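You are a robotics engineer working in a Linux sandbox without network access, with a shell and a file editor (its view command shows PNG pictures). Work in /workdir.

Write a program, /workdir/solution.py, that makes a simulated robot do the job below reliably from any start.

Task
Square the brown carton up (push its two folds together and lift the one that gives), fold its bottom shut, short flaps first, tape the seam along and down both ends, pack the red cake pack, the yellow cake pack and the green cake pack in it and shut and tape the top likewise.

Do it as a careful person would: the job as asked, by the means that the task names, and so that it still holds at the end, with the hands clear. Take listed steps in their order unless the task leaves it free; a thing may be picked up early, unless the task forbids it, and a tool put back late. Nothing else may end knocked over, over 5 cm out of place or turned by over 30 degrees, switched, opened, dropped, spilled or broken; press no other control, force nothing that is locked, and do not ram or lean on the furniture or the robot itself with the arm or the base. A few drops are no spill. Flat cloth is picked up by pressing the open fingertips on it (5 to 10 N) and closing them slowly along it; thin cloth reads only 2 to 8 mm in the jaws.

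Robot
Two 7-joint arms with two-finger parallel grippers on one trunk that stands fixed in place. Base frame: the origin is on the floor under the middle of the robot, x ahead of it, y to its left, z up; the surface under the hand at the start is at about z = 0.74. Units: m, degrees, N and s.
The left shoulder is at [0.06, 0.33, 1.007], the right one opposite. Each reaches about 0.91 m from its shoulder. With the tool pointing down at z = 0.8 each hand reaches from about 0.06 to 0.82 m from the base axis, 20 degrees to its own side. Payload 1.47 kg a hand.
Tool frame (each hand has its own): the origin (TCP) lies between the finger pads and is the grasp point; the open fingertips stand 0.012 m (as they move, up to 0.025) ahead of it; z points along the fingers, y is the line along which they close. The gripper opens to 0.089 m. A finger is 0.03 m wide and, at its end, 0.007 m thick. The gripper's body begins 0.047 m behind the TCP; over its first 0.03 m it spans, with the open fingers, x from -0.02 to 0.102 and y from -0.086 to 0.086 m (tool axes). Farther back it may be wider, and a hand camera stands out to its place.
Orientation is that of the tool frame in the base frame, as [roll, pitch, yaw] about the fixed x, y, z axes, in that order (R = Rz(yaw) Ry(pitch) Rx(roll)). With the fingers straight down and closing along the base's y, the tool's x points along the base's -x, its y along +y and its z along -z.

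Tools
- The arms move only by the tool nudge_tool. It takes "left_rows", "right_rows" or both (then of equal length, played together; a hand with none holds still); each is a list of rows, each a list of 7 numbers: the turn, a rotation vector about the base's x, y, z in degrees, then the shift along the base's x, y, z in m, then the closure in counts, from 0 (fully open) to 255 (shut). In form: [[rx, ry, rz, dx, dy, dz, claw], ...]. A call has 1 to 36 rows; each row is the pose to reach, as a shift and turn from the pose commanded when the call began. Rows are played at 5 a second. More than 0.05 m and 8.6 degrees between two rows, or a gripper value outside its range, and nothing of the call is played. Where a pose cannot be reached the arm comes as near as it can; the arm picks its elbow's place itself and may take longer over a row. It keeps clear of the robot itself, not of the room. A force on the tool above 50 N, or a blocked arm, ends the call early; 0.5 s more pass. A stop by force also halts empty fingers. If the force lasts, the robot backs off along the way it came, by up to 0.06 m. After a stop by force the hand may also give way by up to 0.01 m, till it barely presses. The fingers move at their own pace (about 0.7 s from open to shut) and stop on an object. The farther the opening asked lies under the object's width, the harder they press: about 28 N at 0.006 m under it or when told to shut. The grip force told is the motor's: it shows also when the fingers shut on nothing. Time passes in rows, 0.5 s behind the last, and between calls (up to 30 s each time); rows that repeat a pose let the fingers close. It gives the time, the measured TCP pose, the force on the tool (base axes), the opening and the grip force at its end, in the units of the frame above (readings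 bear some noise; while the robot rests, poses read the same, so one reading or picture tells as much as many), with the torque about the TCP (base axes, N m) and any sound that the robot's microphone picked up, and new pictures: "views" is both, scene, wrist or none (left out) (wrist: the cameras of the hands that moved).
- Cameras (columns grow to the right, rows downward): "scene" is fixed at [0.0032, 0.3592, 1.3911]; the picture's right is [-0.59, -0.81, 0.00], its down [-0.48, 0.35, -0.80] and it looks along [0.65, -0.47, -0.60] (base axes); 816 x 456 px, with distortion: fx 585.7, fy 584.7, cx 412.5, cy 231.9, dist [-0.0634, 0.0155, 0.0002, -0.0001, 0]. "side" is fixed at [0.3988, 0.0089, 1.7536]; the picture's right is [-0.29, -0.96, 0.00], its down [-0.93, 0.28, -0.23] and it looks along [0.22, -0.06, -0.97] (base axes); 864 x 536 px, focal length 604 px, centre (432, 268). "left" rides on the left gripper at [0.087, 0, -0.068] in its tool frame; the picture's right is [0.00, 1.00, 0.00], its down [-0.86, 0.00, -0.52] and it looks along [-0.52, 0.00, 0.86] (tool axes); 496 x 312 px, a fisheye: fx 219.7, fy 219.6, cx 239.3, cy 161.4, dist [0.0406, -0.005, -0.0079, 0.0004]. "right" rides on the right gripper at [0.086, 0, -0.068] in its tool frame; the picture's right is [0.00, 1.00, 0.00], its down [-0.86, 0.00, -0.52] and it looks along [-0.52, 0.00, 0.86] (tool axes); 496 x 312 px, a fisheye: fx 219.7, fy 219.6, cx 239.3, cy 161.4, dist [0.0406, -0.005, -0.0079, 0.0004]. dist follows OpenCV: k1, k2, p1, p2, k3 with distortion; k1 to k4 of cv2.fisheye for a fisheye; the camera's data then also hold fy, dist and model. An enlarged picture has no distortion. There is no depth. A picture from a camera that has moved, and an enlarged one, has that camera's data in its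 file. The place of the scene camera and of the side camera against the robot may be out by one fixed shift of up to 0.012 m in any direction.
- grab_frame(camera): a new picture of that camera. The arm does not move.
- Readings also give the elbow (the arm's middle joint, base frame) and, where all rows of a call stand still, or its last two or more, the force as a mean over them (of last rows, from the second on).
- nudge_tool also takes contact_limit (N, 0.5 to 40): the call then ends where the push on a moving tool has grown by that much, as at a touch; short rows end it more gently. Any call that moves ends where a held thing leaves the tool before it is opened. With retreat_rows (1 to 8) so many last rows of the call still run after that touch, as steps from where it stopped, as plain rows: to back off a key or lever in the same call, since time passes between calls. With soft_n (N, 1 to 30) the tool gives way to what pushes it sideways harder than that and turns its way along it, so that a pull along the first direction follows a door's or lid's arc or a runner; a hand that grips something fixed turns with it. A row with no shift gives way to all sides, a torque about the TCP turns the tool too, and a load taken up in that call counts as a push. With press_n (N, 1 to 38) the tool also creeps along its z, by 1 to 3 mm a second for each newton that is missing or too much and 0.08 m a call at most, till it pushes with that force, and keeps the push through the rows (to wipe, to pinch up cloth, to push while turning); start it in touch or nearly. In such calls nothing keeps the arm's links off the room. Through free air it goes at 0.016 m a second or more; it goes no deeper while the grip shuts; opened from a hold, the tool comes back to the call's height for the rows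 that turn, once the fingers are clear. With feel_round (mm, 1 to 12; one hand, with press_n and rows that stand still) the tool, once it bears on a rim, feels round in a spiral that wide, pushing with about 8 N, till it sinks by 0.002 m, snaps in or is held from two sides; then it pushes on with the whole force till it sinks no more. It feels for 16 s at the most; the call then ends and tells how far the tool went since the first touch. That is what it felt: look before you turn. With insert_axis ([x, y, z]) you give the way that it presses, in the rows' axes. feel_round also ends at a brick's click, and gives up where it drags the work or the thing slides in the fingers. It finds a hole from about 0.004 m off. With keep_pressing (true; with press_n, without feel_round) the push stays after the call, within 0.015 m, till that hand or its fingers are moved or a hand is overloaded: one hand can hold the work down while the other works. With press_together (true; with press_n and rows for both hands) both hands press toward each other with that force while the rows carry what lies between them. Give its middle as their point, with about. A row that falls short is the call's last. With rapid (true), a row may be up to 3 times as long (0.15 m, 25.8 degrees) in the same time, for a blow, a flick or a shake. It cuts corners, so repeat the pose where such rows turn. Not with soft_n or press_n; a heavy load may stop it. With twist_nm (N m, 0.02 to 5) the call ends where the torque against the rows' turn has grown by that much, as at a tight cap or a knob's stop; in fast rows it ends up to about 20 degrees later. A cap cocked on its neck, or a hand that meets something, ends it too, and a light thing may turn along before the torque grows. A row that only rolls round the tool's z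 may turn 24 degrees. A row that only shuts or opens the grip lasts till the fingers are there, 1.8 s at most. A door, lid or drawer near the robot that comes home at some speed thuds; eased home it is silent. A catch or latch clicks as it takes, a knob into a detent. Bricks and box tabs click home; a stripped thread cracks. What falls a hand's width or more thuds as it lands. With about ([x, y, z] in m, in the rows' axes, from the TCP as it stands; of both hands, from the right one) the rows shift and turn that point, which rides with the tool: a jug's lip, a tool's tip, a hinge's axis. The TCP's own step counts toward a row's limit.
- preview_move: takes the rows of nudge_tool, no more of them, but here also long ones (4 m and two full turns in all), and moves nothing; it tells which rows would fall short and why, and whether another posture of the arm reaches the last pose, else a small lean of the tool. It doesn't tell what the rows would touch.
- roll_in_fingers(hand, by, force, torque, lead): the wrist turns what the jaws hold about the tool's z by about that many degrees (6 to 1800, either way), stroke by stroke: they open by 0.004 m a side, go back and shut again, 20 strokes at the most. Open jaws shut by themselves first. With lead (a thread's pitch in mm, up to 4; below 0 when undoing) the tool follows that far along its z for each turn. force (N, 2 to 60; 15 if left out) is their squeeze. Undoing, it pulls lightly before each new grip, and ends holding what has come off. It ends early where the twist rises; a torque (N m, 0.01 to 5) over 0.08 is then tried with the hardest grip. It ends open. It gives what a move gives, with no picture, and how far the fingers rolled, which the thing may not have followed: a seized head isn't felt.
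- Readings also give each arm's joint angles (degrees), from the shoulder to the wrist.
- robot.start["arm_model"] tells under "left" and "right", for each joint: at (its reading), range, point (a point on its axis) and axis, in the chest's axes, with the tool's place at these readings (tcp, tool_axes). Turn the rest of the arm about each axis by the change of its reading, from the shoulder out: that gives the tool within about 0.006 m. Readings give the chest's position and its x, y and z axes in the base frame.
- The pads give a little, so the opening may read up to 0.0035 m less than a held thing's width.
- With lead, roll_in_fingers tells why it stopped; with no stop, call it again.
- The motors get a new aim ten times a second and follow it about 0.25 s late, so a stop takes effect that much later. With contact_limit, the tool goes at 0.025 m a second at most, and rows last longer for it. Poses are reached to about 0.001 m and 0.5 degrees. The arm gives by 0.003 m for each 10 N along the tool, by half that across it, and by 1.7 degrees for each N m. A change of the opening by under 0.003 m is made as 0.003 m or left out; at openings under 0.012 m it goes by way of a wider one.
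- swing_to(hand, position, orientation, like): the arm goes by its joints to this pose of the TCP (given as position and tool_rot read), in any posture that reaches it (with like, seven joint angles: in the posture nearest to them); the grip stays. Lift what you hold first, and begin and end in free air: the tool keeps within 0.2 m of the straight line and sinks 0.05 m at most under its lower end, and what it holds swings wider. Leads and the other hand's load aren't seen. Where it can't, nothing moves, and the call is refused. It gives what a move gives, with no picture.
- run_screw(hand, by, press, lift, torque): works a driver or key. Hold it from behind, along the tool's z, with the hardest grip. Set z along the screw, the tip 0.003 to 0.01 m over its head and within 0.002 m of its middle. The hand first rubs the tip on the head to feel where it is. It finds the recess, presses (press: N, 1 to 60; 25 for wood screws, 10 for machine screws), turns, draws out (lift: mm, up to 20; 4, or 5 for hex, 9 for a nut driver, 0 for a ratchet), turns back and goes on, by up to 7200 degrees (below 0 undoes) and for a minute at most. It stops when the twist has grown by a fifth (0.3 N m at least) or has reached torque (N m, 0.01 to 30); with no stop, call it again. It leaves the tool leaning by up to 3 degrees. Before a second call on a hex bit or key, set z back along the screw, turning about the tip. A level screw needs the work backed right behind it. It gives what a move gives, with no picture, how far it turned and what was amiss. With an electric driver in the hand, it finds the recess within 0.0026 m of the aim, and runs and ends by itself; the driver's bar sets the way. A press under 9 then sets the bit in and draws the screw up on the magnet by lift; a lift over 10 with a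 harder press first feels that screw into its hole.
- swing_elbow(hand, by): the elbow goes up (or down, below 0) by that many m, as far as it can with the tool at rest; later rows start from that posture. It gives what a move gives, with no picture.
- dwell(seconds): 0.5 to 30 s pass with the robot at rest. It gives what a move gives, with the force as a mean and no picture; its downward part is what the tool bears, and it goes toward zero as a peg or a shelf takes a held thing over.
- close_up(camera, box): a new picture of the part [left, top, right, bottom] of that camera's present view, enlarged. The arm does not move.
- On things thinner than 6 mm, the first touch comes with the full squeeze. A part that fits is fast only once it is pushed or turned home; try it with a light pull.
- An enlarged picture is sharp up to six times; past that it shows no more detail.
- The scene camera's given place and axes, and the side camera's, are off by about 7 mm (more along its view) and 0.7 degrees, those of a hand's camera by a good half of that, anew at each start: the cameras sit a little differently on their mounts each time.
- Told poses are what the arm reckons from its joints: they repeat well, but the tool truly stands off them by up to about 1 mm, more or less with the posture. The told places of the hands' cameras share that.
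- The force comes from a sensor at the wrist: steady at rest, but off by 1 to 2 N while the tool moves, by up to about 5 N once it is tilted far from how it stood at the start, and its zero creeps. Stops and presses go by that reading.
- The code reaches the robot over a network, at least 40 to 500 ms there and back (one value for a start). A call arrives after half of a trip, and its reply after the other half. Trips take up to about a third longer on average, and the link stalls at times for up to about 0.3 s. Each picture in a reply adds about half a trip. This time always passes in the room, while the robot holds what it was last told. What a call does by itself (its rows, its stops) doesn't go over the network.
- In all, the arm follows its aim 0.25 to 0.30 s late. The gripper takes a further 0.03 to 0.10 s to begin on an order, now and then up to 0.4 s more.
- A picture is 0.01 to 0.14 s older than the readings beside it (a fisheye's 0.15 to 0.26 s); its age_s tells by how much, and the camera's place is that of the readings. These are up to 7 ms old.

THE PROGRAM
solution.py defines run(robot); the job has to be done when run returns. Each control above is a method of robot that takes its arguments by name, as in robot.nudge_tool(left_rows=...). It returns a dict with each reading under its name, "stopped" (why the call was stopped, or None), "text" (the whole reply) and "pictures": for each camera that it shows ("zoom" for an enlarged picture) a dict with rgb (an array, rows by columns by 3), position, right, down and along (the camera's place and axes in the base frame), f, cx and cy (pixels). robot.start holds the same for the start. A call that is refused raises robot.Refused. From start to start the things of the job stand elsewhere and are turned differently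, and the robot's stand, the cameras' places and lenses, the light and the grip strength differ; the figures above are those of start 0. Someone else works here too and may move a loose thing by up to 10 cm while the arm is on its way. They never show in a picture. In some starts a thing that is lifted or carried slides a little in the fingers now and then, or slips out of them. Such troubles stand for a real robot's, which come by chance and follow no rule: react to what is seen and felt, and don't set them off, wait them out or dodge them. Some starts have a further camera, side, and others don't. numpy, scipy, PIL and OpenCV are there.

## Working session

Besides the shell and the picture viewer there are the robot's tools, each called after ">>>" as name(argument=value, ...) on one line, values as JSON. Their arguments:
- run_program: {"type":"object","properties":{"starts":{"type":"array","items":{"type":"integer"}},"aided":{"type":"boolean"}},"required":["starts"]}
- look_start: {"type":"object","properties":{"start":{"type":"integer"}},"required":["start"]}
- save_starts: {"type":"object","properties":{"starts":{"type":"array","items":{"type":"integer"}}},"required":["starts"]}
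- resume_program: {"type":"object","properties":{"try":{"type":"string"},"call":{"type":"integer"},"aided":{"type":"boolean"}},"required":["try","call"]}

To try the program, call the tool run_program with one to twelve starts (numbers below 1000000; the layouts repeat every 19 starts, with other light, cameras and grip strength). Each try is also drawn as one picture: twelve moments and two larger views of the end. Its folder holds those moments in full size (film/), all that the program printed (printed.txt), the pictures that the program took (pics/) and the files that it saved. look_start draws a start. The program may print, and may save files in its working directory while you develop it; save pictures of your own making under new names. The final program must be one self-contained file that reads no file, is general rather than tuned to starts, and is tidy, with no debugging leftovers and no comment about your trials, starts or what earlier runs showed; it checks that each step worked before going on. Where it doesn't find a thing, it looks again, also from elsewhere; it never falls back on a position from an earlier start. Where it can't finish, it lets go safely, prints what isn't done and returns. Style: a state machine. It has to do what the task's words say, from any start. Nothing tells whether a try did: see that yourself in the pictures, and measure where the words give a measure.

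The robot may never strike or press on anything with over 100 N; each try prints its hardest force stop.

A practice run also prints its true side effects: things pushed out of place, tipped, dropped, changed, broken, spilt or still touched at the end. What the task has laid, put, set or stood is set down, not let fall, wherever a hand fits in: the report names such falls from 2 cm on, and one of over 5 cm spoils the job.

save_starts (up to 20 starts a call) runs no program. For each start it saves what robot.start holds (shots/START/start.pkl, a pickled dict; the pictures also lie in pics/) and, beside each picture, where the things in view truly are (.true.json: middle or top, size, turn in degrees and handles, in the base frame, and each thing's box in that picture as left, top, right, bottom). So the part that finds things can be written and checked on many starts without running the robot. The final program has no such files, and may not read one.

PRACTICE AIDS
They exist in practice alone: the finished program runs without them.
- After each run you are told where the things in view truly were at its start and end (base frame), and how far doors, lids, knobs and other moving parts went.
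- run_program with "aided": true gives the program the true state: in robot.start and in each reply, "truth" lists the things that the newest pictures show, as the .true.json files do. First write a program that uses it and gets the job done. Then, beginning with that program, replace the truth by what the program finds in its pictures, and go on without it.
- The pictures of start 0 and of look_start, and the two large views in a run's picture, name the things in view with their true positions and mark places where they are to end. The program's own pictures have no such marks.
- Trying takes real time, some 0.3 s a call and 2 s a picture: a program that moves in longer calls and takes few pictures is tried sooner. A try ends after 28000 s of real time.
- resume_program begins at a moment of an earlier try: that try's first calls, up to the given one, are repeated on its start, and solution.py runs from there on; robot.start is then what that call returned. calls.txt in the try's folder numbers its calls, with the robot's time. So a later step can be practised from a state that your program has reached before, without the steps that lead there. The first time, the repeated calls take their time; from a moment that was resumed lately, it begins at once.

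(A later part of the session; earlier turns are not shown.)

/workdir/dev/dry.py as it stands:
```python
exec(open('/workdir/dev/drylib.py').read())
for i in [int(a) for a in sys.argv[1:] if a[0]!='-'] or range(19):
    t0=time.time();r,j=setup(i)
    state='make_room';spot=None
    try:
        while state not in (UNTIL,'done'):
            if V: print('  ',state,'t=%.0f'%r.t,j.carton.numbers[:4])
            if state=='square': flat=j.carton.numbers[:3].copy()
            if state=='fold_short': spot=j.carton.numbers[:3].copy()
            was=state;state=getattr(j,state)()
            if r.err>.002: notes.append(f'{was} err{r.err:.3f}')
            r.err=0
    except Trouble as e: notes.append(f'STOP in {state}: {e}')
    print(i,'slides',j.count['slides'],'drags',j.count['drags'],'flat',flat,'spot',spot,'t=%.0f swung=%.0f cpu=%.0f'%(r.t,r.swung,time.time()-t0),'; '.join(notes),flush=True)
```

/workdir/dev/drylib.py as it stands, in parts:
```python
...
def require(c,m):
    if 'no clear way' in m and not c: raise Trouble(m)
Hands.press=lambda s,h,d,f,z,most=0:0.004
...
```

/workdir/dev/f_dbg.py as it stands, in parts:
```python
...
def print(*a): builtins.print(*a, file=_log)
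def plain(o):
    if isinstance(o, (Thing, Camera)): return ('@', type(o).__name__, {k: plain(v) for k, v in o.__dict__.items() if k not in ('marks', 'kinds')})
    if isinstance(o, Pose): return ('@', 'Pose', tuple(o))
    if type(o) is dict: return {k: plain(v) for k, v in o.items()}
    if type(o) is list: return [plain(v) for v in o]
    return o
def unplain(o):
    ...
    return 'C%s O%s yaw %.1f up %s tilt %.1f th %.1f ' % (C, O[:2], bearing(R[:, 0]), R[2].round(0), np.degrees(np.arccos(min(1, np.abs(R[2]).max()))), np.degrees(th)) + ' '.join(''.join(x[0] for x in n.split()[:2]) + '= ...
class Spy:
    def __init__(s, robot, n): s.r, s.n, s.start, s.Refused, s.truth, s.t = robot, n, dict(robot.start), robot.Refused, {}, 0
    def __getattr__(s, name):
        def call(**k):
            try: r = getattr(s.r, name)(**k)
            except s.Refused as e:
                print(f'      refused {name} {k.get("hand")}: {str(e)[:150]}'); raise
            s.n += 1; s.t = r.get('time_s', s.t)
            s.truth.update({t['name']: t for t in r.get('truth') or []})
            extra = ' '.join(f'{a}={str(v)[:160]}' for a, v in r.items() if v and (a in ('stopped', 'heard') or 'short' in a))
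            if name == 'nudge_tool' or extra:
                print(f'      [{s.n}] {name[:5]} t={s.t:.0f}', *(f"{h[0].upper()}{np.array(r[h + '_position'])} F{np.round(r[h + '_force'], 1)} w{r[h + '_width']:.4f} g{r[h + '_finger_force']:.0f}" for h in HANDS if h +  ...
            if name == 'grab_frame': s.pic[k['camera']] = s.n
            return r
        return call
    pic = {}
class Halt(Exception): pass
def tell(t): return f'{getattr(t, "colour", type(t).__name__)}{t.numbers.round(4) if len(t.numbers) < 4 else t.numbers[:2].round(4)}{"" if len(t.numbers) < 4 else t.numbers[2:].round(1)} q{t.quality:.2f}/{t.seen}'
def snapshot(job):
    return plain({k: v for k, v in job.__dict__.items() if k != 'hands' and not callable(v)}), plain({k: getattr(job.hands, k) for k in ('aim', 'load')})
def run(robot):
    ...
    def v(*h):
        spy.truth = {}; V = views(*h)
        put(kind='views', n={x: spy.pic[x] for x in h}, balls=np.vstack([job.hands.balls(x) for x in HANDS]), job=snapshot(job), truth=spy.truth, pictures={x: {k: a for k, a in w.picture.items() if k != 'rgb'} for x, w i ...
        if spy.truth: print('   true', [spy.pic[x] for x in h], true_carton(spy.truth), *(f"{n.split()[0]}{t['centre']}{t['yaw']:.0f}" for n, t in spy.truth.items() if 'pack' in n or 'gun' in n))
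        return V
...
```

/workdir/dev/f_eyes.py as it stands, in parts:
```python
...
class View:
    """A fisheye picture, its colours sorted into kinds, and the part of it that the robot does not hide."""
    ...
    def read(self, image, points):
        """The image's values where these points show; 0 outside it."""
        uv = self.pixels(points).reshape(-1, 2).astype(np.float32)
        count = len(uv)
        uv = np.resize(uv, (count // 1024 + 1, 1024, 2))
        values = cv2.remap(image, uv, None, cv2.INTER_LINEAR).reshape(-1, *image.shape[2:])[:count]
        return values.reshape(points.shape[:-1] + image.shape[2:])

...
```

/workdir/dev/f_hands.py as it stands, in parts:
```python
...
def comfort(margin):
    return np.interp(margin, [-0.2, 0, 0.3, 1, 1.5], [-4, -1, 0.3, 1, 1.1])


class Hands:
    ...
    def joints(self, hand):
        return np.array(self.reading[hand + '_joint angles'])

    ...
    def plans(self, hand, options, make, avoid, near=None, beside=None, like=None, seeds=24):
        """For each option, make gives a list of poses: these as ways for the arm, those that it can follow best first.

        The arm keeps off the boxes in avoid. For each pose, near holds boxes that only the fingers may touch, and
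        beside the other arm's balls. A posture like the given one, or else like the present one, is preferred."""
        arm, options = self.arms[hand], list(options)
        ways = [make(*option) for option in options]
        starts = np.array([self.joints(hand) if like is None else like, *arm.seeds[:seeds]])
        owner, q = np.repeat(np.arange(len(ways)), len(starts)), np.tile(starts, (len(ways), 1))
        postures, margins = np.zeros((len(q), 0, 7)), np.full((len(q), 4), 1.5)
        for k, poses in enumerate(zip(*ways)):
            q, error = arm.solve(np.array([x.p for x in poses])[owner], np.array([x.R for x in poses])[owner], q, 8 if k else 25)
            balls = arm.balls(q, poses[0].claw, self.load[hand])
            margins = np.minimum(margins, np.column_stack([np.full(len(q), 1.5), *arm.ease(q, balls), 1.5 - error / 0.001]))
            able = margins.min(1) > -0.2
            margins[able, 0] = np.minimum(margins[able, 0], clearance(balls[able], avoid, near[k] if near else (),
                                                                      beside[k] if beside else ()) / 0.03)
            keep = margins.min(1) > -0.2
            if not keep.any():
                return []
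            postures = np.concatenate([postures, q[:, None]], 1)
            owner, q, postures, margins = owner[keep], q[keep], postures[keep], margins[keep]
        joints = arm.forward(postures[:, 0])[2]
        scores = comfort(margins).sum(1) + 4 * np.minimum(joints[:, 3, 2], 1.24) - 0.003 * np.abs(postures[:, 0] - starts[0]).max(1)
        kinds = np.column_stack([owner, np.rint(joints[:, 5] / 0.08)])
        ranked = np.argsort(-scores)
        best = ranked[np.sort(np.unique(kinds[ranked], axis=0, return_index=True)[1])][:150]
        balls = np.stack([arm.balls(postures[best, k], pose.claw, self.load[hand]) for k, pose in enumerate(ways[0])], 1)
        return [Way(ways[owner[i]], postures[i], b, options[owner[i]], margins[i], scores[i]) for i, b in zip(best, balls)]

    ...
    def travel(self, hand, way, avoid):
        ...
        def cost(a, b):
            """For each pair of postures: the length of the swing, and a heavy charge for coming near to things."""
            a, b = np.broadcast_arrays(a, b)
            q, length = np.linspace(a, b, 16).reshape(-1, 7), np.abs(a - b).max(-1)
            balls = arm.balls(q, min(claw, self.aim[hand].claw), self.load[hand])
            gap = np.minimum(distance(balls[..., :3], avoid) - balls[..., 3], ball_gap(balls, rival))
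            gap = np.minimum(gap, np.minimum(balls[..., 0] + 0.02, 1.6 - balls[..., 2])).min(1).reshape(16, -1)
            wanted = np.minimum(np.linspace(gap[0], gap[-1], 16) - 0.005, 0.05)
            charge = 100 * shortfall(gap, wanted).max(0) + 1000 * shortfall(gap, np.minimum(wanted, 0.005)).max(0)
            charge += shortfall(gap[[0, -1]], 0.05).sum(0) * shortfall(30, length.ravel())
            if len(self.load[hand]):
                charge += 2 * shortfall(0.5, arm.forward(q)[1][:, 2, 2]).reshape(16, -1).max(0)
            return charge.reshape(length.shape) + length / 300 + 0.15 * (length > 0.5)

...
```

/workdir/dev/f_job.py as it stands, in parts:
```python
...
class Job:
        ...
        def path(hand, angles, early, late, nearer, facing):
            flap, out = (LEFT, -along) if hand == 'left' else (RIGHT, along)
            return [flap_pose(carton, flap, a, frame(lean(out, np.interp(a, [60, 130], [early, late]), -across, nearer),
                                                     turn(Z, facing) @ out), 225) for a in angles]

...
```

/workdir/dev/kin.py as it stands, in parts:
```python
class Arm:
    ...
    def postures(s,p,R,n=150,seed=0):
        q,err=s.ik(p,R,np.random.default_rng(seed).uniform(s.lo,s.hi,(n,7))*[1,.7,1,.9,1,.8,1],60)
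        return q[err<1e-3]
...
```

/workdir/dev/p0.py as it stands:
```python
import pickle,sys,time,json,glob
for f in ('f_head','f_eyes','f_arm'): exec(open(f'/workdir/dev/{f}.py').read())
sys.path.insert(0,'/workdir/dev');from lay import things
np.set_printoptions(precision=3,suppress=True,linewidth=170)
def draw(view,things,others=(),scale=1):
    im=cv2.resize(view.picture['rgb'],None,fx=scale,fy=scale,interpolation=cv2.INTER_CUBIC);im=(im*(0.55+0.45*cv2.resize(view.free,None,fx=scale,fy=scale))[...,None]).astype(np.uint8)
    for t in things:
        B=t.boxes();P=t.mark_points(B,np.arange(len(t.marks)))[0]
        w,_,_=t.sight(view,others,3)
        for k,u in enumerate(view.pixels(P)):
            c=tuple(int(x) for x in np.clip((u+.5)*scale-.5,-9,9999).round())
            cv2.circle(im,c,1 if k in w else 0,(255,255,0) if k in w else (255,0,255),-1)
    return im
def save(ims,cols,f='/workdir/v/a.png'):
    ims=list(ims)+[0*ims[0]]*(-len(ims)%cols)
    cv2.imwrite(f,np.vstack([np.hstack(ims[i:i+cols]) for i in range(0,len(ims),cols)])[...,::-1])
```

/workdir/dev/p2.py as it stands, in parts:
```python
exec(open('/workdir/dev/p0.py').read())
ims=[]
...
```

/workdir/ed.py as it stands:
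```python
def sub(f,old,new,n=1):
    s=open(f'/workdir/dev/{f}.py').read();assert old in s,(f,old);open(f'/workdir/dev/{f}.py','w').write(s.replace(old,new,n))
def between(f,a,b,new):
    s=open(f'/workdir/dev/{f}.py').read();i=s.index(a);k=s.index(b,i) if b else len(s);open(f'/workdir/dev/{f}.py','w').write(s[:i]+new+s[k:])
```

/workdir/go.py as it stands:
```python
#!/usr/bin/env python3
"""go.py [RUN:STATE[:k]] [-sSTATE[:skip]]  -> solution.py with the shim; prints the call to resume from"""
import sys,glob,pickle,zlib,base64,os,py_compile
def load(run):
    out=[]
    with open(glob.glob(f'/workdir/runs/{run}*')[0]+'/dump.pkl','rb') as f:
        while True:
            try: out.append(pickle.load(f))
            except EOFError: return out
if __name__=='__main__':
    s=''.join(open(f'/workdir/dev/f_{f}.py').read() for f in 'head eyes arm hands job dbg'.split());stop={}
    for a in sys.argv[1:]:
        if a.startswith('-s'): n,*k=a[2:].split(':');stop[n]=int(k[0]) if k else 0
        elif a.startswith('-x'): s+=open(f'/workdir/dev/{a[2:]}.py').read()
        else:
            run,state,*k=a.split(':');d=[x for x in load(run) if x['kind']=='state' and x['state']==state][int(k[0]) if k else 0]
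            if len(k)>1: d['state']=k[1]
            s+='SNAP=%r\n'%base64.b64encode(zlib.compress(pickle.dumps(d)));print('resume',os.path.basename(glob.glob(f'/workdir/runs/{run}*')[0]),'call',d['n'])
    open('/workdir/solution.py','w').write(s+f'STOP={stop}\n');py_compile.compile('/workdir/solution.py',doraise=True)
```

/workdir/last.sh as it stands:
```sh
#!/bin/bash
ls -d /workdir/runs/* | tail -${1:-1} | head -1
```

```bash
cd /workdir && sed -i "s/if 'no clear way' in m and not c/if not c and 'no clear way' in m/" dev/drylib.py && sed -i "s/charge += shortfall(gap\[\[0, -1\]\], 0.05)/charge += 0.3 * shortfall(gap[[0, -1]], 0.05)/" dev/f_hands.py
time (python3 dev/dry.py 0 -v > v/d1.txt 2>&1 &  python3 dev/dry.py 6 14 > v/d2.txt 2>&1; wait; cat v/d1.txt v/d2.txt | grep -v '^shares' | cut -c1-220)
```

```text
   make_room t=0 [   0.58   -0.17 -117.31    2.  ]
   bring_carton t=0 [   0.58   -0.17 -117.31    2.  ]
     r:drag.make (90, 0) [1.07 1.5  1.5  1.5 ] [ 57.  22. -49. 121.  23.  46. -97.]
     gap 0.068
   bring_carton t=20 [  0.49  -0.12 -85.     2.  ]
   square t=20 [  0.49  -0.12 -85.     2.  ]
     l:square.<lambda> () [0.64 1.23 1.5  1.49] [  60.   50.  -47.   76. -135.  -67.  -77.]
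     r:square.<lambda> () [0.91 1.5  1.5  1.49] [ 101.  -23. -113.  125.  -13.   50. -100.]
   true_up t=64 [  0.49  -0.12 -85.    82.  ]
     gap 0.059
     l:true_up.make (25, 33) [1.38 1.5  1.5  1.5 ] [  60.   31.  -31.   78. -141.  -49.  -43.]
   true_up t=89 [  0.49  -0.12 -85.    90.  ]
     gap 0.059
   turn_over t=93 [  0.49  -0.12 -85.    90.  ]
     l:roll.make (45, 15, -1) [1.41 1.5  1.5  1.5 ] [-85. -23. 109. 140. 106.  50.  31.]
     r:roll.make (35, 60, -1) [1.06 1.5  1.5  1.41] [ 111.  -30. -136.  139.   73.   57.  -40.]
   fold_short t=130 [  0.48  -0.13 -72.    90.  ]
     gap 0.158
     l:fold_short.<genexpr>.<lambda> (20, 20, 0, 0) [1.1 1.5 1.5 1.5] [-37. -21.  67. 126.  41.  54. 117.]
     r:fold_short.<genexpr>.<lambda> (20, 10, 0, 0) [1.1 1.5 1.5 1.5] [ 125.   -7. -125.  110.   14.   73.   68.]
     gap 0.047
   fold_long t=165 [  0.48  -0.13 -72.    90.  ]
     gap 0.223
     l:fold_long.fold_near (40, 30, -0.02) [1.43 1.35 1.5  1.5 ] [ 93.  23. -26.  87. 145. -49.  99.]
     r:fold_long.hold (0, 0, 1, 0.045) [0.79 1.22 1.5  1.5 ] [ 144.  -14. -112.   98.  -14.   77.   17.]
     gap 0.026
     r:fold_long.fold_far (0, 0, 0) [0.57 1.5  1.5  1.5 ] [ 43.  22. -21.  85.   8.  74.   3.]
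   take_gun t=217 [  0.48  -0.13 -72.    90.  ]
     gap 0.223
     r:take_gun.<lambda> () [1.   1.5  1.5  1.46] [-28.  24.  -7. 128. -64. -31.  37.]
   tape t=248 [  0.48  -0.13 -72.    90.  ]
     r:tape.<lambda> () [1.5  0.97 1.5  1.5 ] [  85.  -65.  -49.  125.  -67.   68. -153.]
     l:tape.pin (0.06, -55, 50, 0) [0.85 1.5  1.5  1.48] [-15.  46.  55.  80.  14.  75.  80.]
     l:tape.straddle (0.06, 45, 1) [1.47 1.4  1.5  1.48] [-37. -17.  71. 124.  70.  41.  99.]
   return_gun t=303 [  0.48  -0.13 -72.    90.  ]
     l:park.<lambda> (0.45, 0.45, 135) [1.5 1.5 1.5 1.5] [-59. -17.  37. 122.  11.  72. 108.]
     r:return_gun.<lambda> () [1.5  1.03 1.5  1.5 ] [ 102.  -32. -120.  137.   11.  -19.  -45.]
   check_tape t=319 [  0.48  -0.13 -72.    90.  ]
     gap 0.318
   turn_over t=328 [  0.48  -0.13 -72.    90.  ]
     l:roll.make (63, 80, 1) [0.8  1.29 1.2  1.5 ] [ 128.   22.  -63.  152. -118.   55.   89.]
     r:roll.make (45, 30, -1) [1.23 1.44 1.5  1.5 ] [ 107.  -27. -120.  126.   38.   53.   18.]
     gap 0.118
   turn_over t=370 [  0.48  -0.13 -87.    90.  ]
     l:roll.make (45, 45, -1) [0.59 0.88 1.5  1.5 ] [104.  24. -72. 148. 144.  49. -17.]
     r:roll.make (55, 60, -1) [1.19 0.96 1.5  1.5 ] [ 112.   -8. -132.  155.  108.   53.  -53.]
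   spread_flaps t=399 [  0.48  -0.13 -72.    90.  ]
     gap 0.223
     l:spread_flaps.plans.make (-8, 0, 15, -90) [1.19 1.5  1.5  1.5 ] [101.  28. -66.  99.  45.  66. 131.]
     r:spread_flaps.plans.make (0, 0, 35, -45) [1.03 1.23 1.5  1.5 ] [ 129.  -26. -111.  108.   12.   64.   32.]
     gap 0.049
   spread_flaps t=427 [  0.48  -0.13 -72.    90.  ]
     gap 0.151
   pack t=434 [  0.48  -0.13 -72.    90.  ]
     gap 0.151
     l:pack.<lambda> (1, 24, 0.012) [0.53 1.5  1.5  1.5 ] [ 79.  32. -33.  81.  -6.  62.  72.]
     l:pack.<lambda> (-1,) [0.74 1.5  1.5  1.5 ] [ 55.  29. -32. 102. -10.  57. 105.]
   pack t=465 [  0.48  -0.13 -72.    90.  ]
     gap 0.223
     l:pack.<lambda> (1, 24, 0.012) [0.53 1.5  1.5  1.44] [ 88.  26. -43.  92.  -5.  58.  70.]
     l:pack.<lambda> (-1,) [1.35 0.94 1.5  1.5 ] [ 134.  -26. -128.  121.  -49.   25.   39.]
   pack t=498 [  0.48  -0.13 -72.    90.  ]
     gap 0.223
     l:pack.<lambda> (1, 12, -0.012) [0.53 1.5  1.5  1.45] [ 80.  30. -37.  82.   7.  68.  64.]
     l:pack.<lambda> (-1,) [1.39 1.5  1.5  1.49] [ 13.  40.   6.  81. -10.  48.  20.]
   fold_short t=528 [  0.48  -0.13 -72.    90.  ]
     gap 0.158
     l:fold_short.<genexpr>.<lambda> (20, 20, 0, 0) [1.5 1.5 1.5 1.5] [125.  31. -94. 130.  60.  51. 103.]
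     r:fold_short.<genexpr>.<lambda> (20, 20, 0, 0) [1.5 1.5 1.5 1.5] [ 133.  -13. -131.  118.   11.   60.   67.]
     gap 0.060
   fold_long t=552 [  0.48  -0.13 -72.    90.  ]
     gap 0.223
     l:fold_long.fold_near (40, 30, 0) [1.34 1.5  1.5  1.5 ] [  9.  24.  67. 122. -85.  56. -42.]
     r:fold_long.hold (0, 8, 1, 0.045) [0.6 1.5 1.5 1.5] [ 45.  19. -25.  95.   9.  76.   1.]
     gap 0.049
     r:fold_long.fold_far (0, 0, 0) [0.57 1.5  1.5  1.5 ] [ 38.  29. -18.  91.  10.  62.  -0.]
   take_gun t=606 [  0.48  -0.13 -72.    90.  ]
     gap 0.155
     r:take_gun.<lambda> () [1.   1.5  1.5  1.46] [-28.  24.  -7. 128. -64. -31.  37.]
   tape t=629 [  0.48  -0.13 -72.    90.  ]
     r:tape.<lambda> () [1.21 0.91 1.5  1.45] [  71.  -56.  -56.  137.  -64.   47. -154.]
     l:tape.pin (0.06, -55, 50, 0) [0.87 1.5  1.5  1.5 ] [-11.  48.  46.  85.  18.  69.  72.]
     l:tape.straddle (0.06, 45, 1) [1.47 1.46 1.5  1.5 ] [111.   7. -71. 129.  77.  27.  86.]
   return_gun t=704 [  0.48  -0.13 -72.    90.  ]
     l:park.<lambda> (0.45, 0.45, 90) [1.5 1.5 1.5 1.5] [-49. -16.  29. 122.   8.  72.  66.]
     r:return_gun.<lambda> () [1.5  1.03 1.5  1.5 ] [ 102.  -32. -120.  137.   11.  -19.  -45.]
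   check_tape t=720 [  0.48  -0.13 -72.    90.  ]
     gap 0.318
0 slides 0 drags 1 flat [  0.49  -0.12 -85.  ] spot [  0.48  -0.13 -72.  ] t=728 swung=6469 cpu=17 
6 slides 0 drags 1 flat [  0.56  -0.09 -90.  ] spot [  0.54  -0.12 -72.  ] t=738 swung=6670 cpu=16 r:square.<lambda> c0.2; l:pack.<lambda> r0.1
14 slides 1 drags 1 flat [  0.58  -0.06 -85.  ] spot [  0.58  -0.12 -72.  ] t=738 swung=6477 cpu=15 r:spread_flaps.plans.make r0.2; pair l:spread_flaps.plans.make 0.2; l:pack.<lambda> NONE; l:tape.pin c0.2
real	0m31.348s
user	0m47.843s
sys	0m0.232s
```

```bash
cd /workdir && python3 - <<'EOF'
from ed import *
sub('f_hands',"        scores = comfort(margins).sum(1) + 4 * np.minimum(joints[:, 3, 2], 1.24) - 0.003 * np.abs(postures[:, 0] - starts[0]).max(1)",
"""        scores = (comfort(margins).sum(1) + 4 * np.minimum(joints[:, 3, 2], 1.24) - 0.4 * (postures[:, 0, 5] < 0)
                  - 0.003 * np.abs(postures[:, 0] - starts[0]).max(1))""")
EOF
./go.py 035:tape -spack:1
```

```text
resume 035_start0 call 178
```

>>> resume_program(try="035_start0", call=178, aided=true)

```text
start 0: the program ran to its end; ended at 605 s after 184 calls; force stops 0; side effects: none; picture: runs/038_start0/film.png
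truly, at the start (base frame, m): brown carton middle [0.583, -0.168, 0.742], turned -117.0 degrees; red cake pack middle [0.583, 0.136, 0.759], turned -107.0 degrees; brown carton inside top [0.547, -0.15, 0.823], turned -117.0 degrees; yellow cake pack middle [0.624, 0.28, 0.759], turned -2.0 degrees; green cake pack middle [0.728, 0.133, 0.759], turned 178.0 degrees; brown carton back bottom flap middle [0.433, -0.271, 0.751], turned to 0.0 degrees (shut 90.0, open 0.0); brown carton right bottom flap middle [0.425, -0.295, 0.745], turned to -0.0 degrees (shut 90.0, open 0.0); brown carton front bottom flap middle [0.506, -0.128, 0.742], turned to 0.0 degrees (shut 90.0, open 0.0); brown carton back wall middle [0.51, -0.31, 0.751], turned to 178.0 degrees (shut 90.0, open 0.0); brown carton left bottom flap middle [0.521, -0.108, 0.748], turned to 0.0 degrees (shut 90.0, open 0.0); brown carton left wall middle [0.594, -0.145, 0.748], turned to 2.0 degrees (shut 90.0, open 0.0); brown carton back top flap middle [0.587, -0.349, 0.751], turned to 0.0 degrees (shut 90.0, open 0.0); brown carton front top flap middle [0.66, -0.207, 0.742], turned to 0.0 degrees (shut 90.0, open 0.0); brown carton left top flap middle [0.668, -0.183, 0.748], turned to 0.0 degrees (shut 90.0, open 0.0)
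truly, at the end (base frame, m): brown carton middle [0.6, -0.1, 0.788], turned -69.0 degrees; red cake pack middle [0.55, -0.201, 0.767], turned -159.0 degrees; brown carton inside top [0.523, -0.129, 0.749], turned -69.0 degrees; yellow cake pack middle [0.624, 0.28, 0.759], turned -2.0 degrees; green cake pack middle [0.728, 0.133, 0.759], turned 178.0 degrees; brown carton right top flap middle [0.562, -0.229, 0.871], turned to -0.0 degrees (shut 90.0, open 0.0); brown carton front top flap middle [0.611, -0.095, 0.872], turned to -17.1 degrees (shut 90.0, open 0.0); brown carton back top flap middle [0.428, -0.166, 0.87], turned to -30.1 degrees (shut 90.0, open 0.0); brown carton left top flap middle [0.485, -0.029, 0.871], turned to 0.0 degrees (shut 90.0, open 0.0); brown carton back wall middle [0.447, -0.158, 0.789], turned to 90.3 degrees (shut 90.0, open 0.0); brown carton right wall middle [0.561, -0.229, 0.788], turned to 89.7 degrees (shut 90.0, open 0.0); brown carton left wall middle [0.485, -0.029, 0.788], turned to 89.7 degrees (shut 90.0, open 0.0); brown carton right bottom flap middle [0.547, -0.191, 0.746], turned to 89.7 degrees (shut 90.0, open 0.0); brown carton back bottom flap middle [0.485, -0.144, 0.742], turned to 89.3 degrees (shut 90.0, open 0.0); brown carton front bottom flap middle [0.561, -0.114, 0.742], turned to 89.4 degrees (shut 90.0, open 0.0); brown carton left bottom flap middle [0.5, -0.067, 0.746], turned to 89.7 degrees (shut 90.0, open 0.0)
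truly, parts that move: brown carton back bottom flap turns from 90 (shut) to 0 (open) degrees: 0 at the start, 0 to 89.4 on the way, 89.3 at the end; brown carton right bottom flap turns from 90 (shut) to 0 (open) degrees: -0 at the start, -0 to 89.7 on the way, 89.7 at the end; brown carton front bottom flap turns from 90 (shut) to 0 (open) degrees: 0 at the start, 0 to 89.4 on the way, 89.4 at the end; brown carton back wall turns from 90 (shut) to 0 (open) degrees: 178 at the start, 90.2 to 178 on the way, 90.3 at the end; brown carton left bottom flap turns from 90 (shut) to 0 (open) degrees: 0 at the start, 0 to 89.7 on the way, 89.7 at the end; brown carton left wall turns from 90 (shut) to 0 (open) degrees: 2 at the start, 2 to 89.8 on the way, 89.7 at the end; brown carton back top flap turns from 90 (shut) to 0 (open) degrees: 0 at the start, -58.7 to 2.4 on the way, -30.1 at the end; brown carton front top flap turns from 90 (shut) to 0 (open) degrees: 0 at the start, -36.7 to 2.1 on the way, -17.1 at the end
```

```bash
cd /workdir && cut -c1-210 $(./last.sh)/log.txt | sed 's/ red\[0.583.*//; s/fit red.*//' | sed -n '/return_gun/,$p' | grep -v '^ *$'
```

```text
== return_gun call 229 t=396 cpu=2
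      [232] nudge t=401 L[0.449 0.45  1.02 ] F[ 1.4 -0.5 -0.1] w0.0888 g0 
    plan right () [1.5 1.  1.5 1.5] [   3.   17.  -21.  124.  112.   18. -121.]
   true [239] C[ 0.479 -0.132  0.866] O[ 0.479 -0.131] yaw -71.2 up [-0. -1.  0.] tilt 0.1 th 89.7 bb=89 bt=2 fb=89 ft=1 rb=90
      [240] nudge t=413 R[ 0.612 -0.508  0.778] F[-1.   0.7 -3.5] w0.0221 g28 
      [241] nudge t=415 R[ 0.611 -0.508  0.769] F[-0.5  0.6 -1.9] w0.0221 g28 stopped=stopped in row 5 (right hand): the force on the tool changed by as much as was asked; the commanded pose now lies on the row
      [242] nudge t=416 R[ 0.612 -0.508  0.769] F[-0.9  0.5  0.6] w0.0684 g0 
      [243] nudge t=418 R[ 0.611 -0.508  0.869] F[-0.9  0.6  0.6] w0.0684 g0 
== check_tape call 243 t=418 cpu=2
      [247] swing right [   5.   17.  -23.  124.  115.   19. -123.] -> [ 49.  29. -81.  83.  49. 114.  46.] 6.8s gaps 0.069 0.393 GOT [ 48.  26. -77.  83.  47. 112.  47.]
      [248] nudge t=426 R[ 0.536 -0.3    1.101] F[ 0.8 -0.2 -0.2] w0.0888 g0 
   true [251, 252] C[ 0.479 -0.132  0.866] O[ 0.479 -0.131] yaw -71.3 up [-0. -1.  0.] tilt 0.1 th 89.7 bb=89 bt=2 fb=89 ft=1 lb=90 rb=90
   fit Carton[ 0.478 -0.133][-70.8  90.7  90.   90.   90.3  90.9] q0.88/300 red[   0.58     0.136 -108.298] q0.36/50 yellow[   0.625    0.28  -180.028] q0.87/42 green[   0.73     0.132 -183.192] q0.80/40 Gun[ 0
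shares [np.float64(1.0), np.float64(0.0), np.float64(0.5), np.float64(0.0)]
== turn_over call 252 t=428 cpu=6
    plan left (63, 80, 1) [0.8 1.1 1.5 1.5] [  -8.   30.   71.  156. -130.   95.   67.]
    plan right (45, 45, -1) [1.4 1.5 1.5 1.5] [ 104.  -27. -120.  130.   50.   51.   -5.]
      [254] swing right [ 48.  26. -77.  83.  47. 112.  47.] -> [ 104.  -27. -120.  130.   50.   51.   -5.] 8.5s gaps 0.054 0.307 GOT [ 101.  -29. -117.  130.   47.   49.   -3.]
      [255] nudge t=438 R[ 0.528 -0.304  0.876] F[ 1.1 -0.1  0.5] w0.0588 g0 
      [262] nudge t=449 L[0.401 0.027 0.87 ] F[ 0.8 -0.8  0.3] w0.0588 g0 
   true [264, 265] C[ 0.479 -0.132  0.866] O[ 0.479 -0.131] yaw -71.3 up [-0. -1.  0.] tilt 0.1 th 89.7 bb=89 bt=2 fb=89 ft=1 lb=90 rb=90
   fit Carton[ 0.478 -0.131][-70.9  90.3  90.   90.   89.8  91.6] q0.73/95
      [266] nudge t=452 L[ 0.412 -0.004  0.87 ] F[ 1.4 -0.4  0.1] w0.0588 g0 R[ 0.517 -0.273  0.875] F[ 1.  -0.2  0.3] w0.0588 g0 
      [267] nudge t=454 L[ 0.418 -0.016  0.869] F[-3.   9.2  4.1] w0.0600 g2 R[ 0.515 -0.264  0.876] F[ 4.5 -8.6 -0.6] w0.0593 g1 
      [268] nudge t=459 L[0.478 0.001 0.849] F[0.1 9.1 0. ] w0.0593 g1 R[ 0.497 -0.264  0.839] F[  2.9 -10.7  -1.7] w0.0595 g2 
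      [269] nudge t=460 L[0.478 0.    0.844] F[0.6 8.  4.9] w0.0595 g2 R[ 0.497 -0.265  0.832] F[  2.3 -12.7   2.8] w0.0600 g2 
      [270] nudge t=461 L[0.476 0.014 0.841] F[ 1.3 -0.6  0.1] w0.0588 g0 R[ 0.496 -0.274  0.831] F[ 1.6 -0.6 -0.5] w0.0588 g0 
      [271] nudge t=462 L[0.474 0.047 0.853] F[ 1.2 -0.7  0. ] w0.0588 g0 R[ 0.498 -0.307  0.842] F[ 1.7 -0.6 -0.6] w0.0588 g0 
      [273] swing right [ 133.  -50. -138.   92.   10.   92.   99.] -> [ 122.   18. -133.  111.   33.   87.   74.] 3.2s gaps 0.050 0.251 GOT [ 115.   20. -128.  110.   35.   89.   72.]
      [274] nudge t=467 R[ 0.48  -0.263  1.084] F[ 0.3  0.1 -0.4] w0.0888 g0 
      [278] swing left [-52.  66.  93. 120. -47.  60. -25.] -> [ -59.   22.  124.  114.  -33.   65. -134.] 4.7s gaps 0.044 0.161 GOT [ -54.   24.  122.  114.  -35.   66. -132.]
      [279] nudge t=474 L[ 0.364 -0.062  1.084] F[ 1.2 -0.1  0.4] w0.0888 g0 
   true [281, 282] C[ 0.481 -0.128  0.824] O[ 0.481 -0.128] yaw -87.1 up [ 0.  0. -1.] tilt 0.0 th 89.7 bb=89 bt=1 fb=89 ft=1 lb=90 rb=90
   fit Carton[ 0.479 -0.129][-86.9  90.8  89.9  90.   88.6  89.1] q0.91/346
== turn_over call 282 t=475 cpu=11
    plan left (45, 45, -1) [0.5 1.  1.5 1.5] [-110.  -10.  141.  147.  145.   40.  -32.]
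    plan right (55, 60, -1) [1.2 1.  1.5 1.5] [ 129.   -6. -149.  155.  108.   55.  -52.]
      [288] swing left [-110.   51.  136.  159.  121.   -8.  -30.] -> [-110.  -10.  141.  147.  145.   40.  -32.] 2.9s gaps 0.045 0.349 GOT [-105.  -11.  135.  147.  144.   41.  -30.]
      [289] nudge t=490 L[0.461 0.05  0.831] F[ 1.1 -0.3  0.1] w0.0588 g0 
      [292] swing right [ 115.   20. -128.  110.   35.   89.   72.] -> [ 122.   11. -154.  159.   92.   66.  -37.] 4.9s gaps 0.072 0.340 GOT [ 114.   12. -146.  159.   92.   67.  -37.]
      [293] swing right [ 114.   12. -146.  159.   92.   67.  -37.] -> [ 129.   -6. -149.  155.  108.   55.  -52.] 1.2s gaps 0.039 0.318 GOT [ 117.   -7. -137.  155.  108.   54.  -53.]
      [294] nudge t=498 R[ 0.474 -0.306  0.832] F[0.2 0.1 0.5] w0.0588 g0 
   true [296, 297] C[ 0.481 -0.128  0.824] O[ 0.481 -0.128] yaw -87.1 up [ 0.  0. -1.] tilt 0.0 th 89.7 bb=89 bt=1 fb=89 ft=1 lb=90 rb=90
   fit Carton[ 0.48  -0.133][-87.4  90.3  89.9  90.   88.   89.3] q0.76/62
      [298] nudge t=501 L[0.462 0.017 0.831] F[ 1.2 -0.2  0.5] w0.0588 g0 R[ 0.472 -0.272  0.832] F[0.3 0.3 0.6] w0.0588 g0 
      [299] nudge t=502 L[0.464 0.006 0.831] F[1.  7.7 1.8] w0.0595 g2 R[ 0.472 -0.262  0.832] F[ 0.4 -9.4  0.3] w0.0593 g0 
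      [300] nudge t=507 L[ 0.449 -0.001  0.802] F[-2.2  8.8  0.3] w0.0595 g2 R[ 0.53  -0.256  0.81 ] F[ 4.8 -9.7 -1.9] w0.0593 g1 
      [301] nudge t=508 L[ 0.45  -0.002  0.796] F[-3.1  9.4  6.3] w0.0605 g4 R[ 0.53  -0.256  0.803] F[  3.7 -11.6   3.3] w0.0600 g3 
      [302] nudge t=510 L[0.444 0.008 0.794] F[ 1.2 -0.6 -0.1] w0.0588 g0 R[ 0.533 -0.264  0.801] F[ 1.1 -0.6 -0.9] w0.0588 g0 stopped=stopped in row 3 (left hand): the held thing left the tool; the commanded p
      [303] nudge t=510 L[0.443 0.01  0.795] F[ 0.9 -0.8  0.1] w0.0588 g0 R[ 0.533 -0.266  0.801] F[ 1.1 -0.5 -0.7] w0.0588 g0 
      [304] nudge t=512 L[0.433 0.042 0.805] F[ 1.4 -0.7  0. ] w0.0588 g0 R[ 0.543 -0.297  0.812] F[ 1.4 -0.6 -0.7] w0.0588 g0 
== spread_flaps call 304 t=512 cpu=12
      [307] swing right [ 139.  -43. -140.   86.   -2.   97.   82.] -> [ 133.   17. -131.  112.   23.   80.   87.] 3.7s gaps 0.068 0.310 GOT [ 126.   20. -126.  111.   26.   82.   85.]
      [308] nudge t=519 R[ 0.48  -0.218  1.067] F[ 0.2  0.2 -0.3] w0.0888 g0 
      [309] swing left [-126.  -33.  137.  126.   85.   83.   83.] -> [-122.  -17.  128.  135.   73.   81.   87.] 1.1s gaps 0.025 0.313 GOT [-118.  -18.  123.  135.   74.   83.   86.]
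      [311] swing left [-118.  -18.  123.  135.   74.   83.   86.] -> [-86.  -2. 120.  91.  10.  82. 124.] 3.0s gaps 0.057 0.152 GOT [-76.  -4. 109.  90.  13.  83. 122.]
      [312] swing left [-76.  -4. 109.  90.  13.  83. 122.] -> [-95. -18. 124.  88.  24.  78. 117.] 1.3s gaps 0.133 0.092 GOT [-91. -20. 118.  87.  27.  79. 115.]
      [313] nudge t=526 L[ 0.48  -0.044  1.067] F[ 1.1 -0.1  0.2] w0.0888 g0 
   true [315, 316] C[ 0.481 -0.13   0.788] O[ 0.481 -0.13 ] yaw -72.4 up [-0.  1.  0.] tilt 0.2 th 89.7 bb=89 bt=1 fb=89 ft=1 lb=90 rb=90
   fit Carton[ 0.481 -0.131][-72.2  90.5   0.    1.3   0.7   0.8] q0.91/219
    plan left (-8, 0, 15, -90) [1.2 1.3 1.5 1.5] [-84. -24. 122. 100.  39.  63. 134.]
    plan right (0, 0, 35, -45) [1.  1.2 1.5 1.5] [ 129.  -26. -111.  108.   12.   64.   31.]
      [319] nudge t=536 R[ 0.539 -0.14   0.97 ] F[ 1.  -0.2 -0.4] w0.0000 g19 
      [320] swing left [-91. -20. 118.  87.  27.  79. 115.] -> [-84. -22. 120.  92.  36.  71. 138.] 1.3s gaps 0.116 0.057 GOT [-81. -24. 115.  92.  39.  73. 136.]
      [321] swing left [-81. -24. 115.  92.  39.  73. 136.] -> [-84. -24. 122. 100.  39.  63. 134.] 1.1s gaps 0.058 0.044 GOT [-80. -27. 116.  99.  43.  66. 132.]
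      [322] nudge t=540 L[ 0.422 -0.129  0.974] F[ 1.2 -0.2  0.4] w0.0000 g23 
   true [324, 325] C[ 0.481 -0.13   0.788] O[ 0.481 -0.13 ] yaw -72.4 up [-0.  1.  0.] tilt 0.2 th 89.7 bb=89 bt=1 fb=89 ft=1 lb=90 rb=90
   fit Carton[ 0.483 -0.13 ][-72.1  89.3  -0.6  -1.   -0.1   1.6] q0.79/240
      [326] nudge t=546 L[ 0.358 -0.149  0.903] F[3.9 1.1 2.7] w0.0000 g22 R[ 0.605 -0.117  0.902] F[-4.5 -0.1  3.4] w0.0000 g19 
      [328] nudge t=550 L[ 0.356 -0.15   0.971] F[ 1.4 -0.2  0.2] w0.0000 g23 R[ 0.607 -0.118  0.971] F[ 1.   0.  -0.5] w0.0000 g19 
== spread_flaps call 328 t=550 cpu=17
      [329] swing left [-58. -22. 107. 110.  34.  53. 143.] -> [-88. -23. 113.  87.  30.  80. 113.] 1.6s gaps 0.039 0.103 GOT [-87. -25. 110.  87.  33.  81. 111.]
      [330] nudge t=554 L[ 0.481 -0.043  1.067] F[ 0.7 -0.4  0.1] w0.0883 g0 
      [332] swing right [ 146.  -39. -121.   89.    2.   69.   38.] -> [ 121.   18. -131.  116.   34.   82.   72.] 2.9s gaps 0.039 0.098 GOT [ 115.   20. -126.  116.   36.   83.   71.]
      [333] nudge t=558 R[ 0.482 -0.264  1.048] F[ 0.4  0.1 -0.4] w0.0888 g0 
   true [335, 336] C[ 0.521 -0.122  0.788] O[ 0.521 -0.122] yaw -69.1 up [0. 1. 0.] tilt 0.4 th 89.7 bb=89 bt=-30 fb=89 ft=-17 lb=90 rb=90
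   fit Carton[ 0.519 -0.124][-68.4  90.2  -1.9   2.3 -29.7 -17.9] q0.85/357
== pack call 336 t=559 cpu=20
      [338] swing right [ 115.   20. -126.  115.   36.   84.   71.] -> [ 111.    9. -116.  109.   29.   79.   78.] 1.1s gaps 0.126 0.157 GOT [ 105.   10. -111.  108.   30.   80.   77.]
   true [340, 341] C[ 0.521 -0.122  0.788] O[ 0.521 -0.122] yaw -69.1 up [0. 1. 0.] tilt 0.4 th 89.7 bb=89 bt=-30 fb=89 ft=-17 lb=90 rb=90
   fit Carton[ 0.52  -0.123][-68.8  90.1  -1.2   1.7 -30.9 -16.8] q0.84/362
      [342] swing left [-98. -31. 113.  78.  38.  85. 108.] -> [-112.  -23.  107.   94.   32.   82.   80.] 5.5s gaps 0.140 0.158 GOT [-111.  -25.  103.   93.   35.   83.   79.]
   true [344] C[ 0.521 -0.122  0.788] O[ 0.521 -0.122] yaw -69.1 up [0. 1. 0.] tilt 0.4 th 89.7 bb=89 bt=-30 fb=89 ft=-17 lb=90 rb=90
   fit Carton[ 0.519 -0.125][-68.4  89.8  -1.2   0.8 -32.4 -11.1] q0.91/159 yellow[   0.622    0.28  -181.985] q0.88/43 green[   0.726    0.135 -181.73 ] q0.79/38 Gun[   0.749   -0.459 -166.914] q0.58/40
    plan left (1, 18, 0) [0.5 1.5 1.3 1.3] [-99. -44. 130.  69.  17.  71.  60.]
    plan left (-1,) [0.8 1.5 1.5 1.5] [-107.  -38.  124.  102.   15.   57.   88.]
      [345] swing left [-111.  -25.  103.   93.   35.   83.   79.] -> [-107.  -38.  124.  102.   15.   57.   88.] 4.0s gaps 0.052 0.261 GOT [-105.  -41.  121.  102.   19.   58.   86.]
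   true [347] C[ 0.521 -0.122  0.788] O[ 0.521 -0.122] yaw -69.1 up [0. 1. 0.] tilt 0.4 th 89.7 bb=89 bt=-30 fb=89 ft=-17 lb=90 rb=90
      [348] nudge t=581 L[0.581 0.135 0.775] F[ 1.2 -0.2  0.1] w0.0785 g0 
      [349] nudge t=583 L[0.581 0.135 0.776] F[ 2.2 -0.8  2.4] w0.0547 g10 
      [350] nudge t=585 L[0.581 0.135 0.865] F[ 1.1 -0.3 -2.2] w0.0547 g10 
      [352] swing left [-93. -31. 106. 111.  13.  60.  83.] -> [-74. -13. 115.  89.  -4.  78.  65.] 1.3s gaps 0.053 0.134 GOT [-71. -16. 110.  88.  -1.  78.  63.]
      [353] swing left [-71. -16. 110.  88.  -1.  78.  63.] -> [-99. -44. 130.  69.  17.  71.  60.] 1.4s gaps 0.042 0.034 GOT [-97. -46. 126.  69.  21.  72.  58.]
      [354] nudge t=592 L[ 0.526 -0.142  0.794] F[ 1.   0.2 -1.8] w0.0547 g10 
      [355] nudge t=594 L[ 0.526 -0.143  0.784] F[ 1.  -0.3 -2.1] w0.0547 g10 stopped=stopped in row 5 (left hand): the force on the tool changed by as much as was asked; the commanded pose now lies on the row'
      [356] nudge t=595 L[ 0.526 -0.143  0.784] F[ 1.  -0.2 -0.2] w0.0703 g0 
      [357] nudge t=596 L[ 0.526 -0.142  0.822] F[ 0.8 -0.3 -0.1] w0.0703 g0 
      [358] nudge t=599 L[ 0.509 -0.099  0.786] F[ 1.  -0.4 -0.2] w0.0000 g23 
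      [359] nudge t=601 L[ 0.534 -0.162  0.786] F[0.6 0.7 0.6] w0.0000 g23 
      [360] nudge t=603 L[ 0.526 -0.142  0.822] F[ 0.6 -0.3  0. ] w0.0000 g23 
      [361] nudge t=605 L[ 0.527 -0.142  0.982] F[ 0.9  0.1 -0.5] w0.0000 g23 
== pack call 361 t=605 cpu=27
== end call 361 t=605 cpu=27 Carton[ 0.519 -0.125][-68.4  89.8  -1.2   0.8 -32.4 -11.1] q0.91/159 yellow[   0.622    0.28  -181.985] q0.88/43 green[   0.726    0.135 -181.73 ] q0.79/38 Gun[   0.749   -0.459 -16
```

```bash
cd /workdir && cat > dev/vw.py <<'EOF'
"""offline access to the views of a run: V(run) -> list of dicts with .views (View objects), job state"""
import pickle,sys,time,json,glob,os
for f in ('f_head','f_eyes','f_arm','f_hands','f_job'): exec(compile(open(f'/workdir/dev/{f}.py').read(),f,'exec'))
_d=open('/workdir/dev/f_dbg.py').read();exec(_d[_d.index('def plain'):_d.index('class Spy')]);exec(_d[_d.index('def tell'):_d.index('def snapshot')])
sys.path.insert(0,'/workdir');from go import load
np.set_printoptions(precision=3,suppress=True,linewidth=170)
_p=open('/workdir/dev/p0.py').read();exec(_p[_p.index('def draw'):])
def shots(run):
    d=glob.glob(f'/workdir/runs/{run}*')[0];files=[f for f in sorted(glob.glob(d+'/pics/*.png'),key=lambda f:int(os.path.basename(f).split('_')[0])) if not os.path.basename(f).startswith('000')]
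    out=[];state=None
    for x in load(run):
        if x['kind']=='state': state=x['state'];continue
        x['state']=state;x['files']={h:files.pop(0) for h in x['pictures']};out.append(x)
    return out
def opened(x):
    J=unplain(x['job'][0]);V=[View({**p,'rgb':cv2.imread(x['files'][h])[...,::-1].copy()},J['cameras'][h],x['balls']) for h,p in x['pictures'].items()]
    return J,V
def at(run,n): return opened([x for x in shots(run) if n in x['n'].values()][0])
EOF
cat > dev/v1.py <<'EOF'
exec(open('/workdir/dev/vw.py').read())
J,V=at('038',251)
ims=[v.picture['rgb'] for v in V]+[(np.dstack([v.kinds['tape'],v.kinds['card'],0*v.free])*255).astype(np.uint8) for v in V]
save(ims,2)
EOF
python3 dev/v1.py && echo ok
```

```text
ok
```

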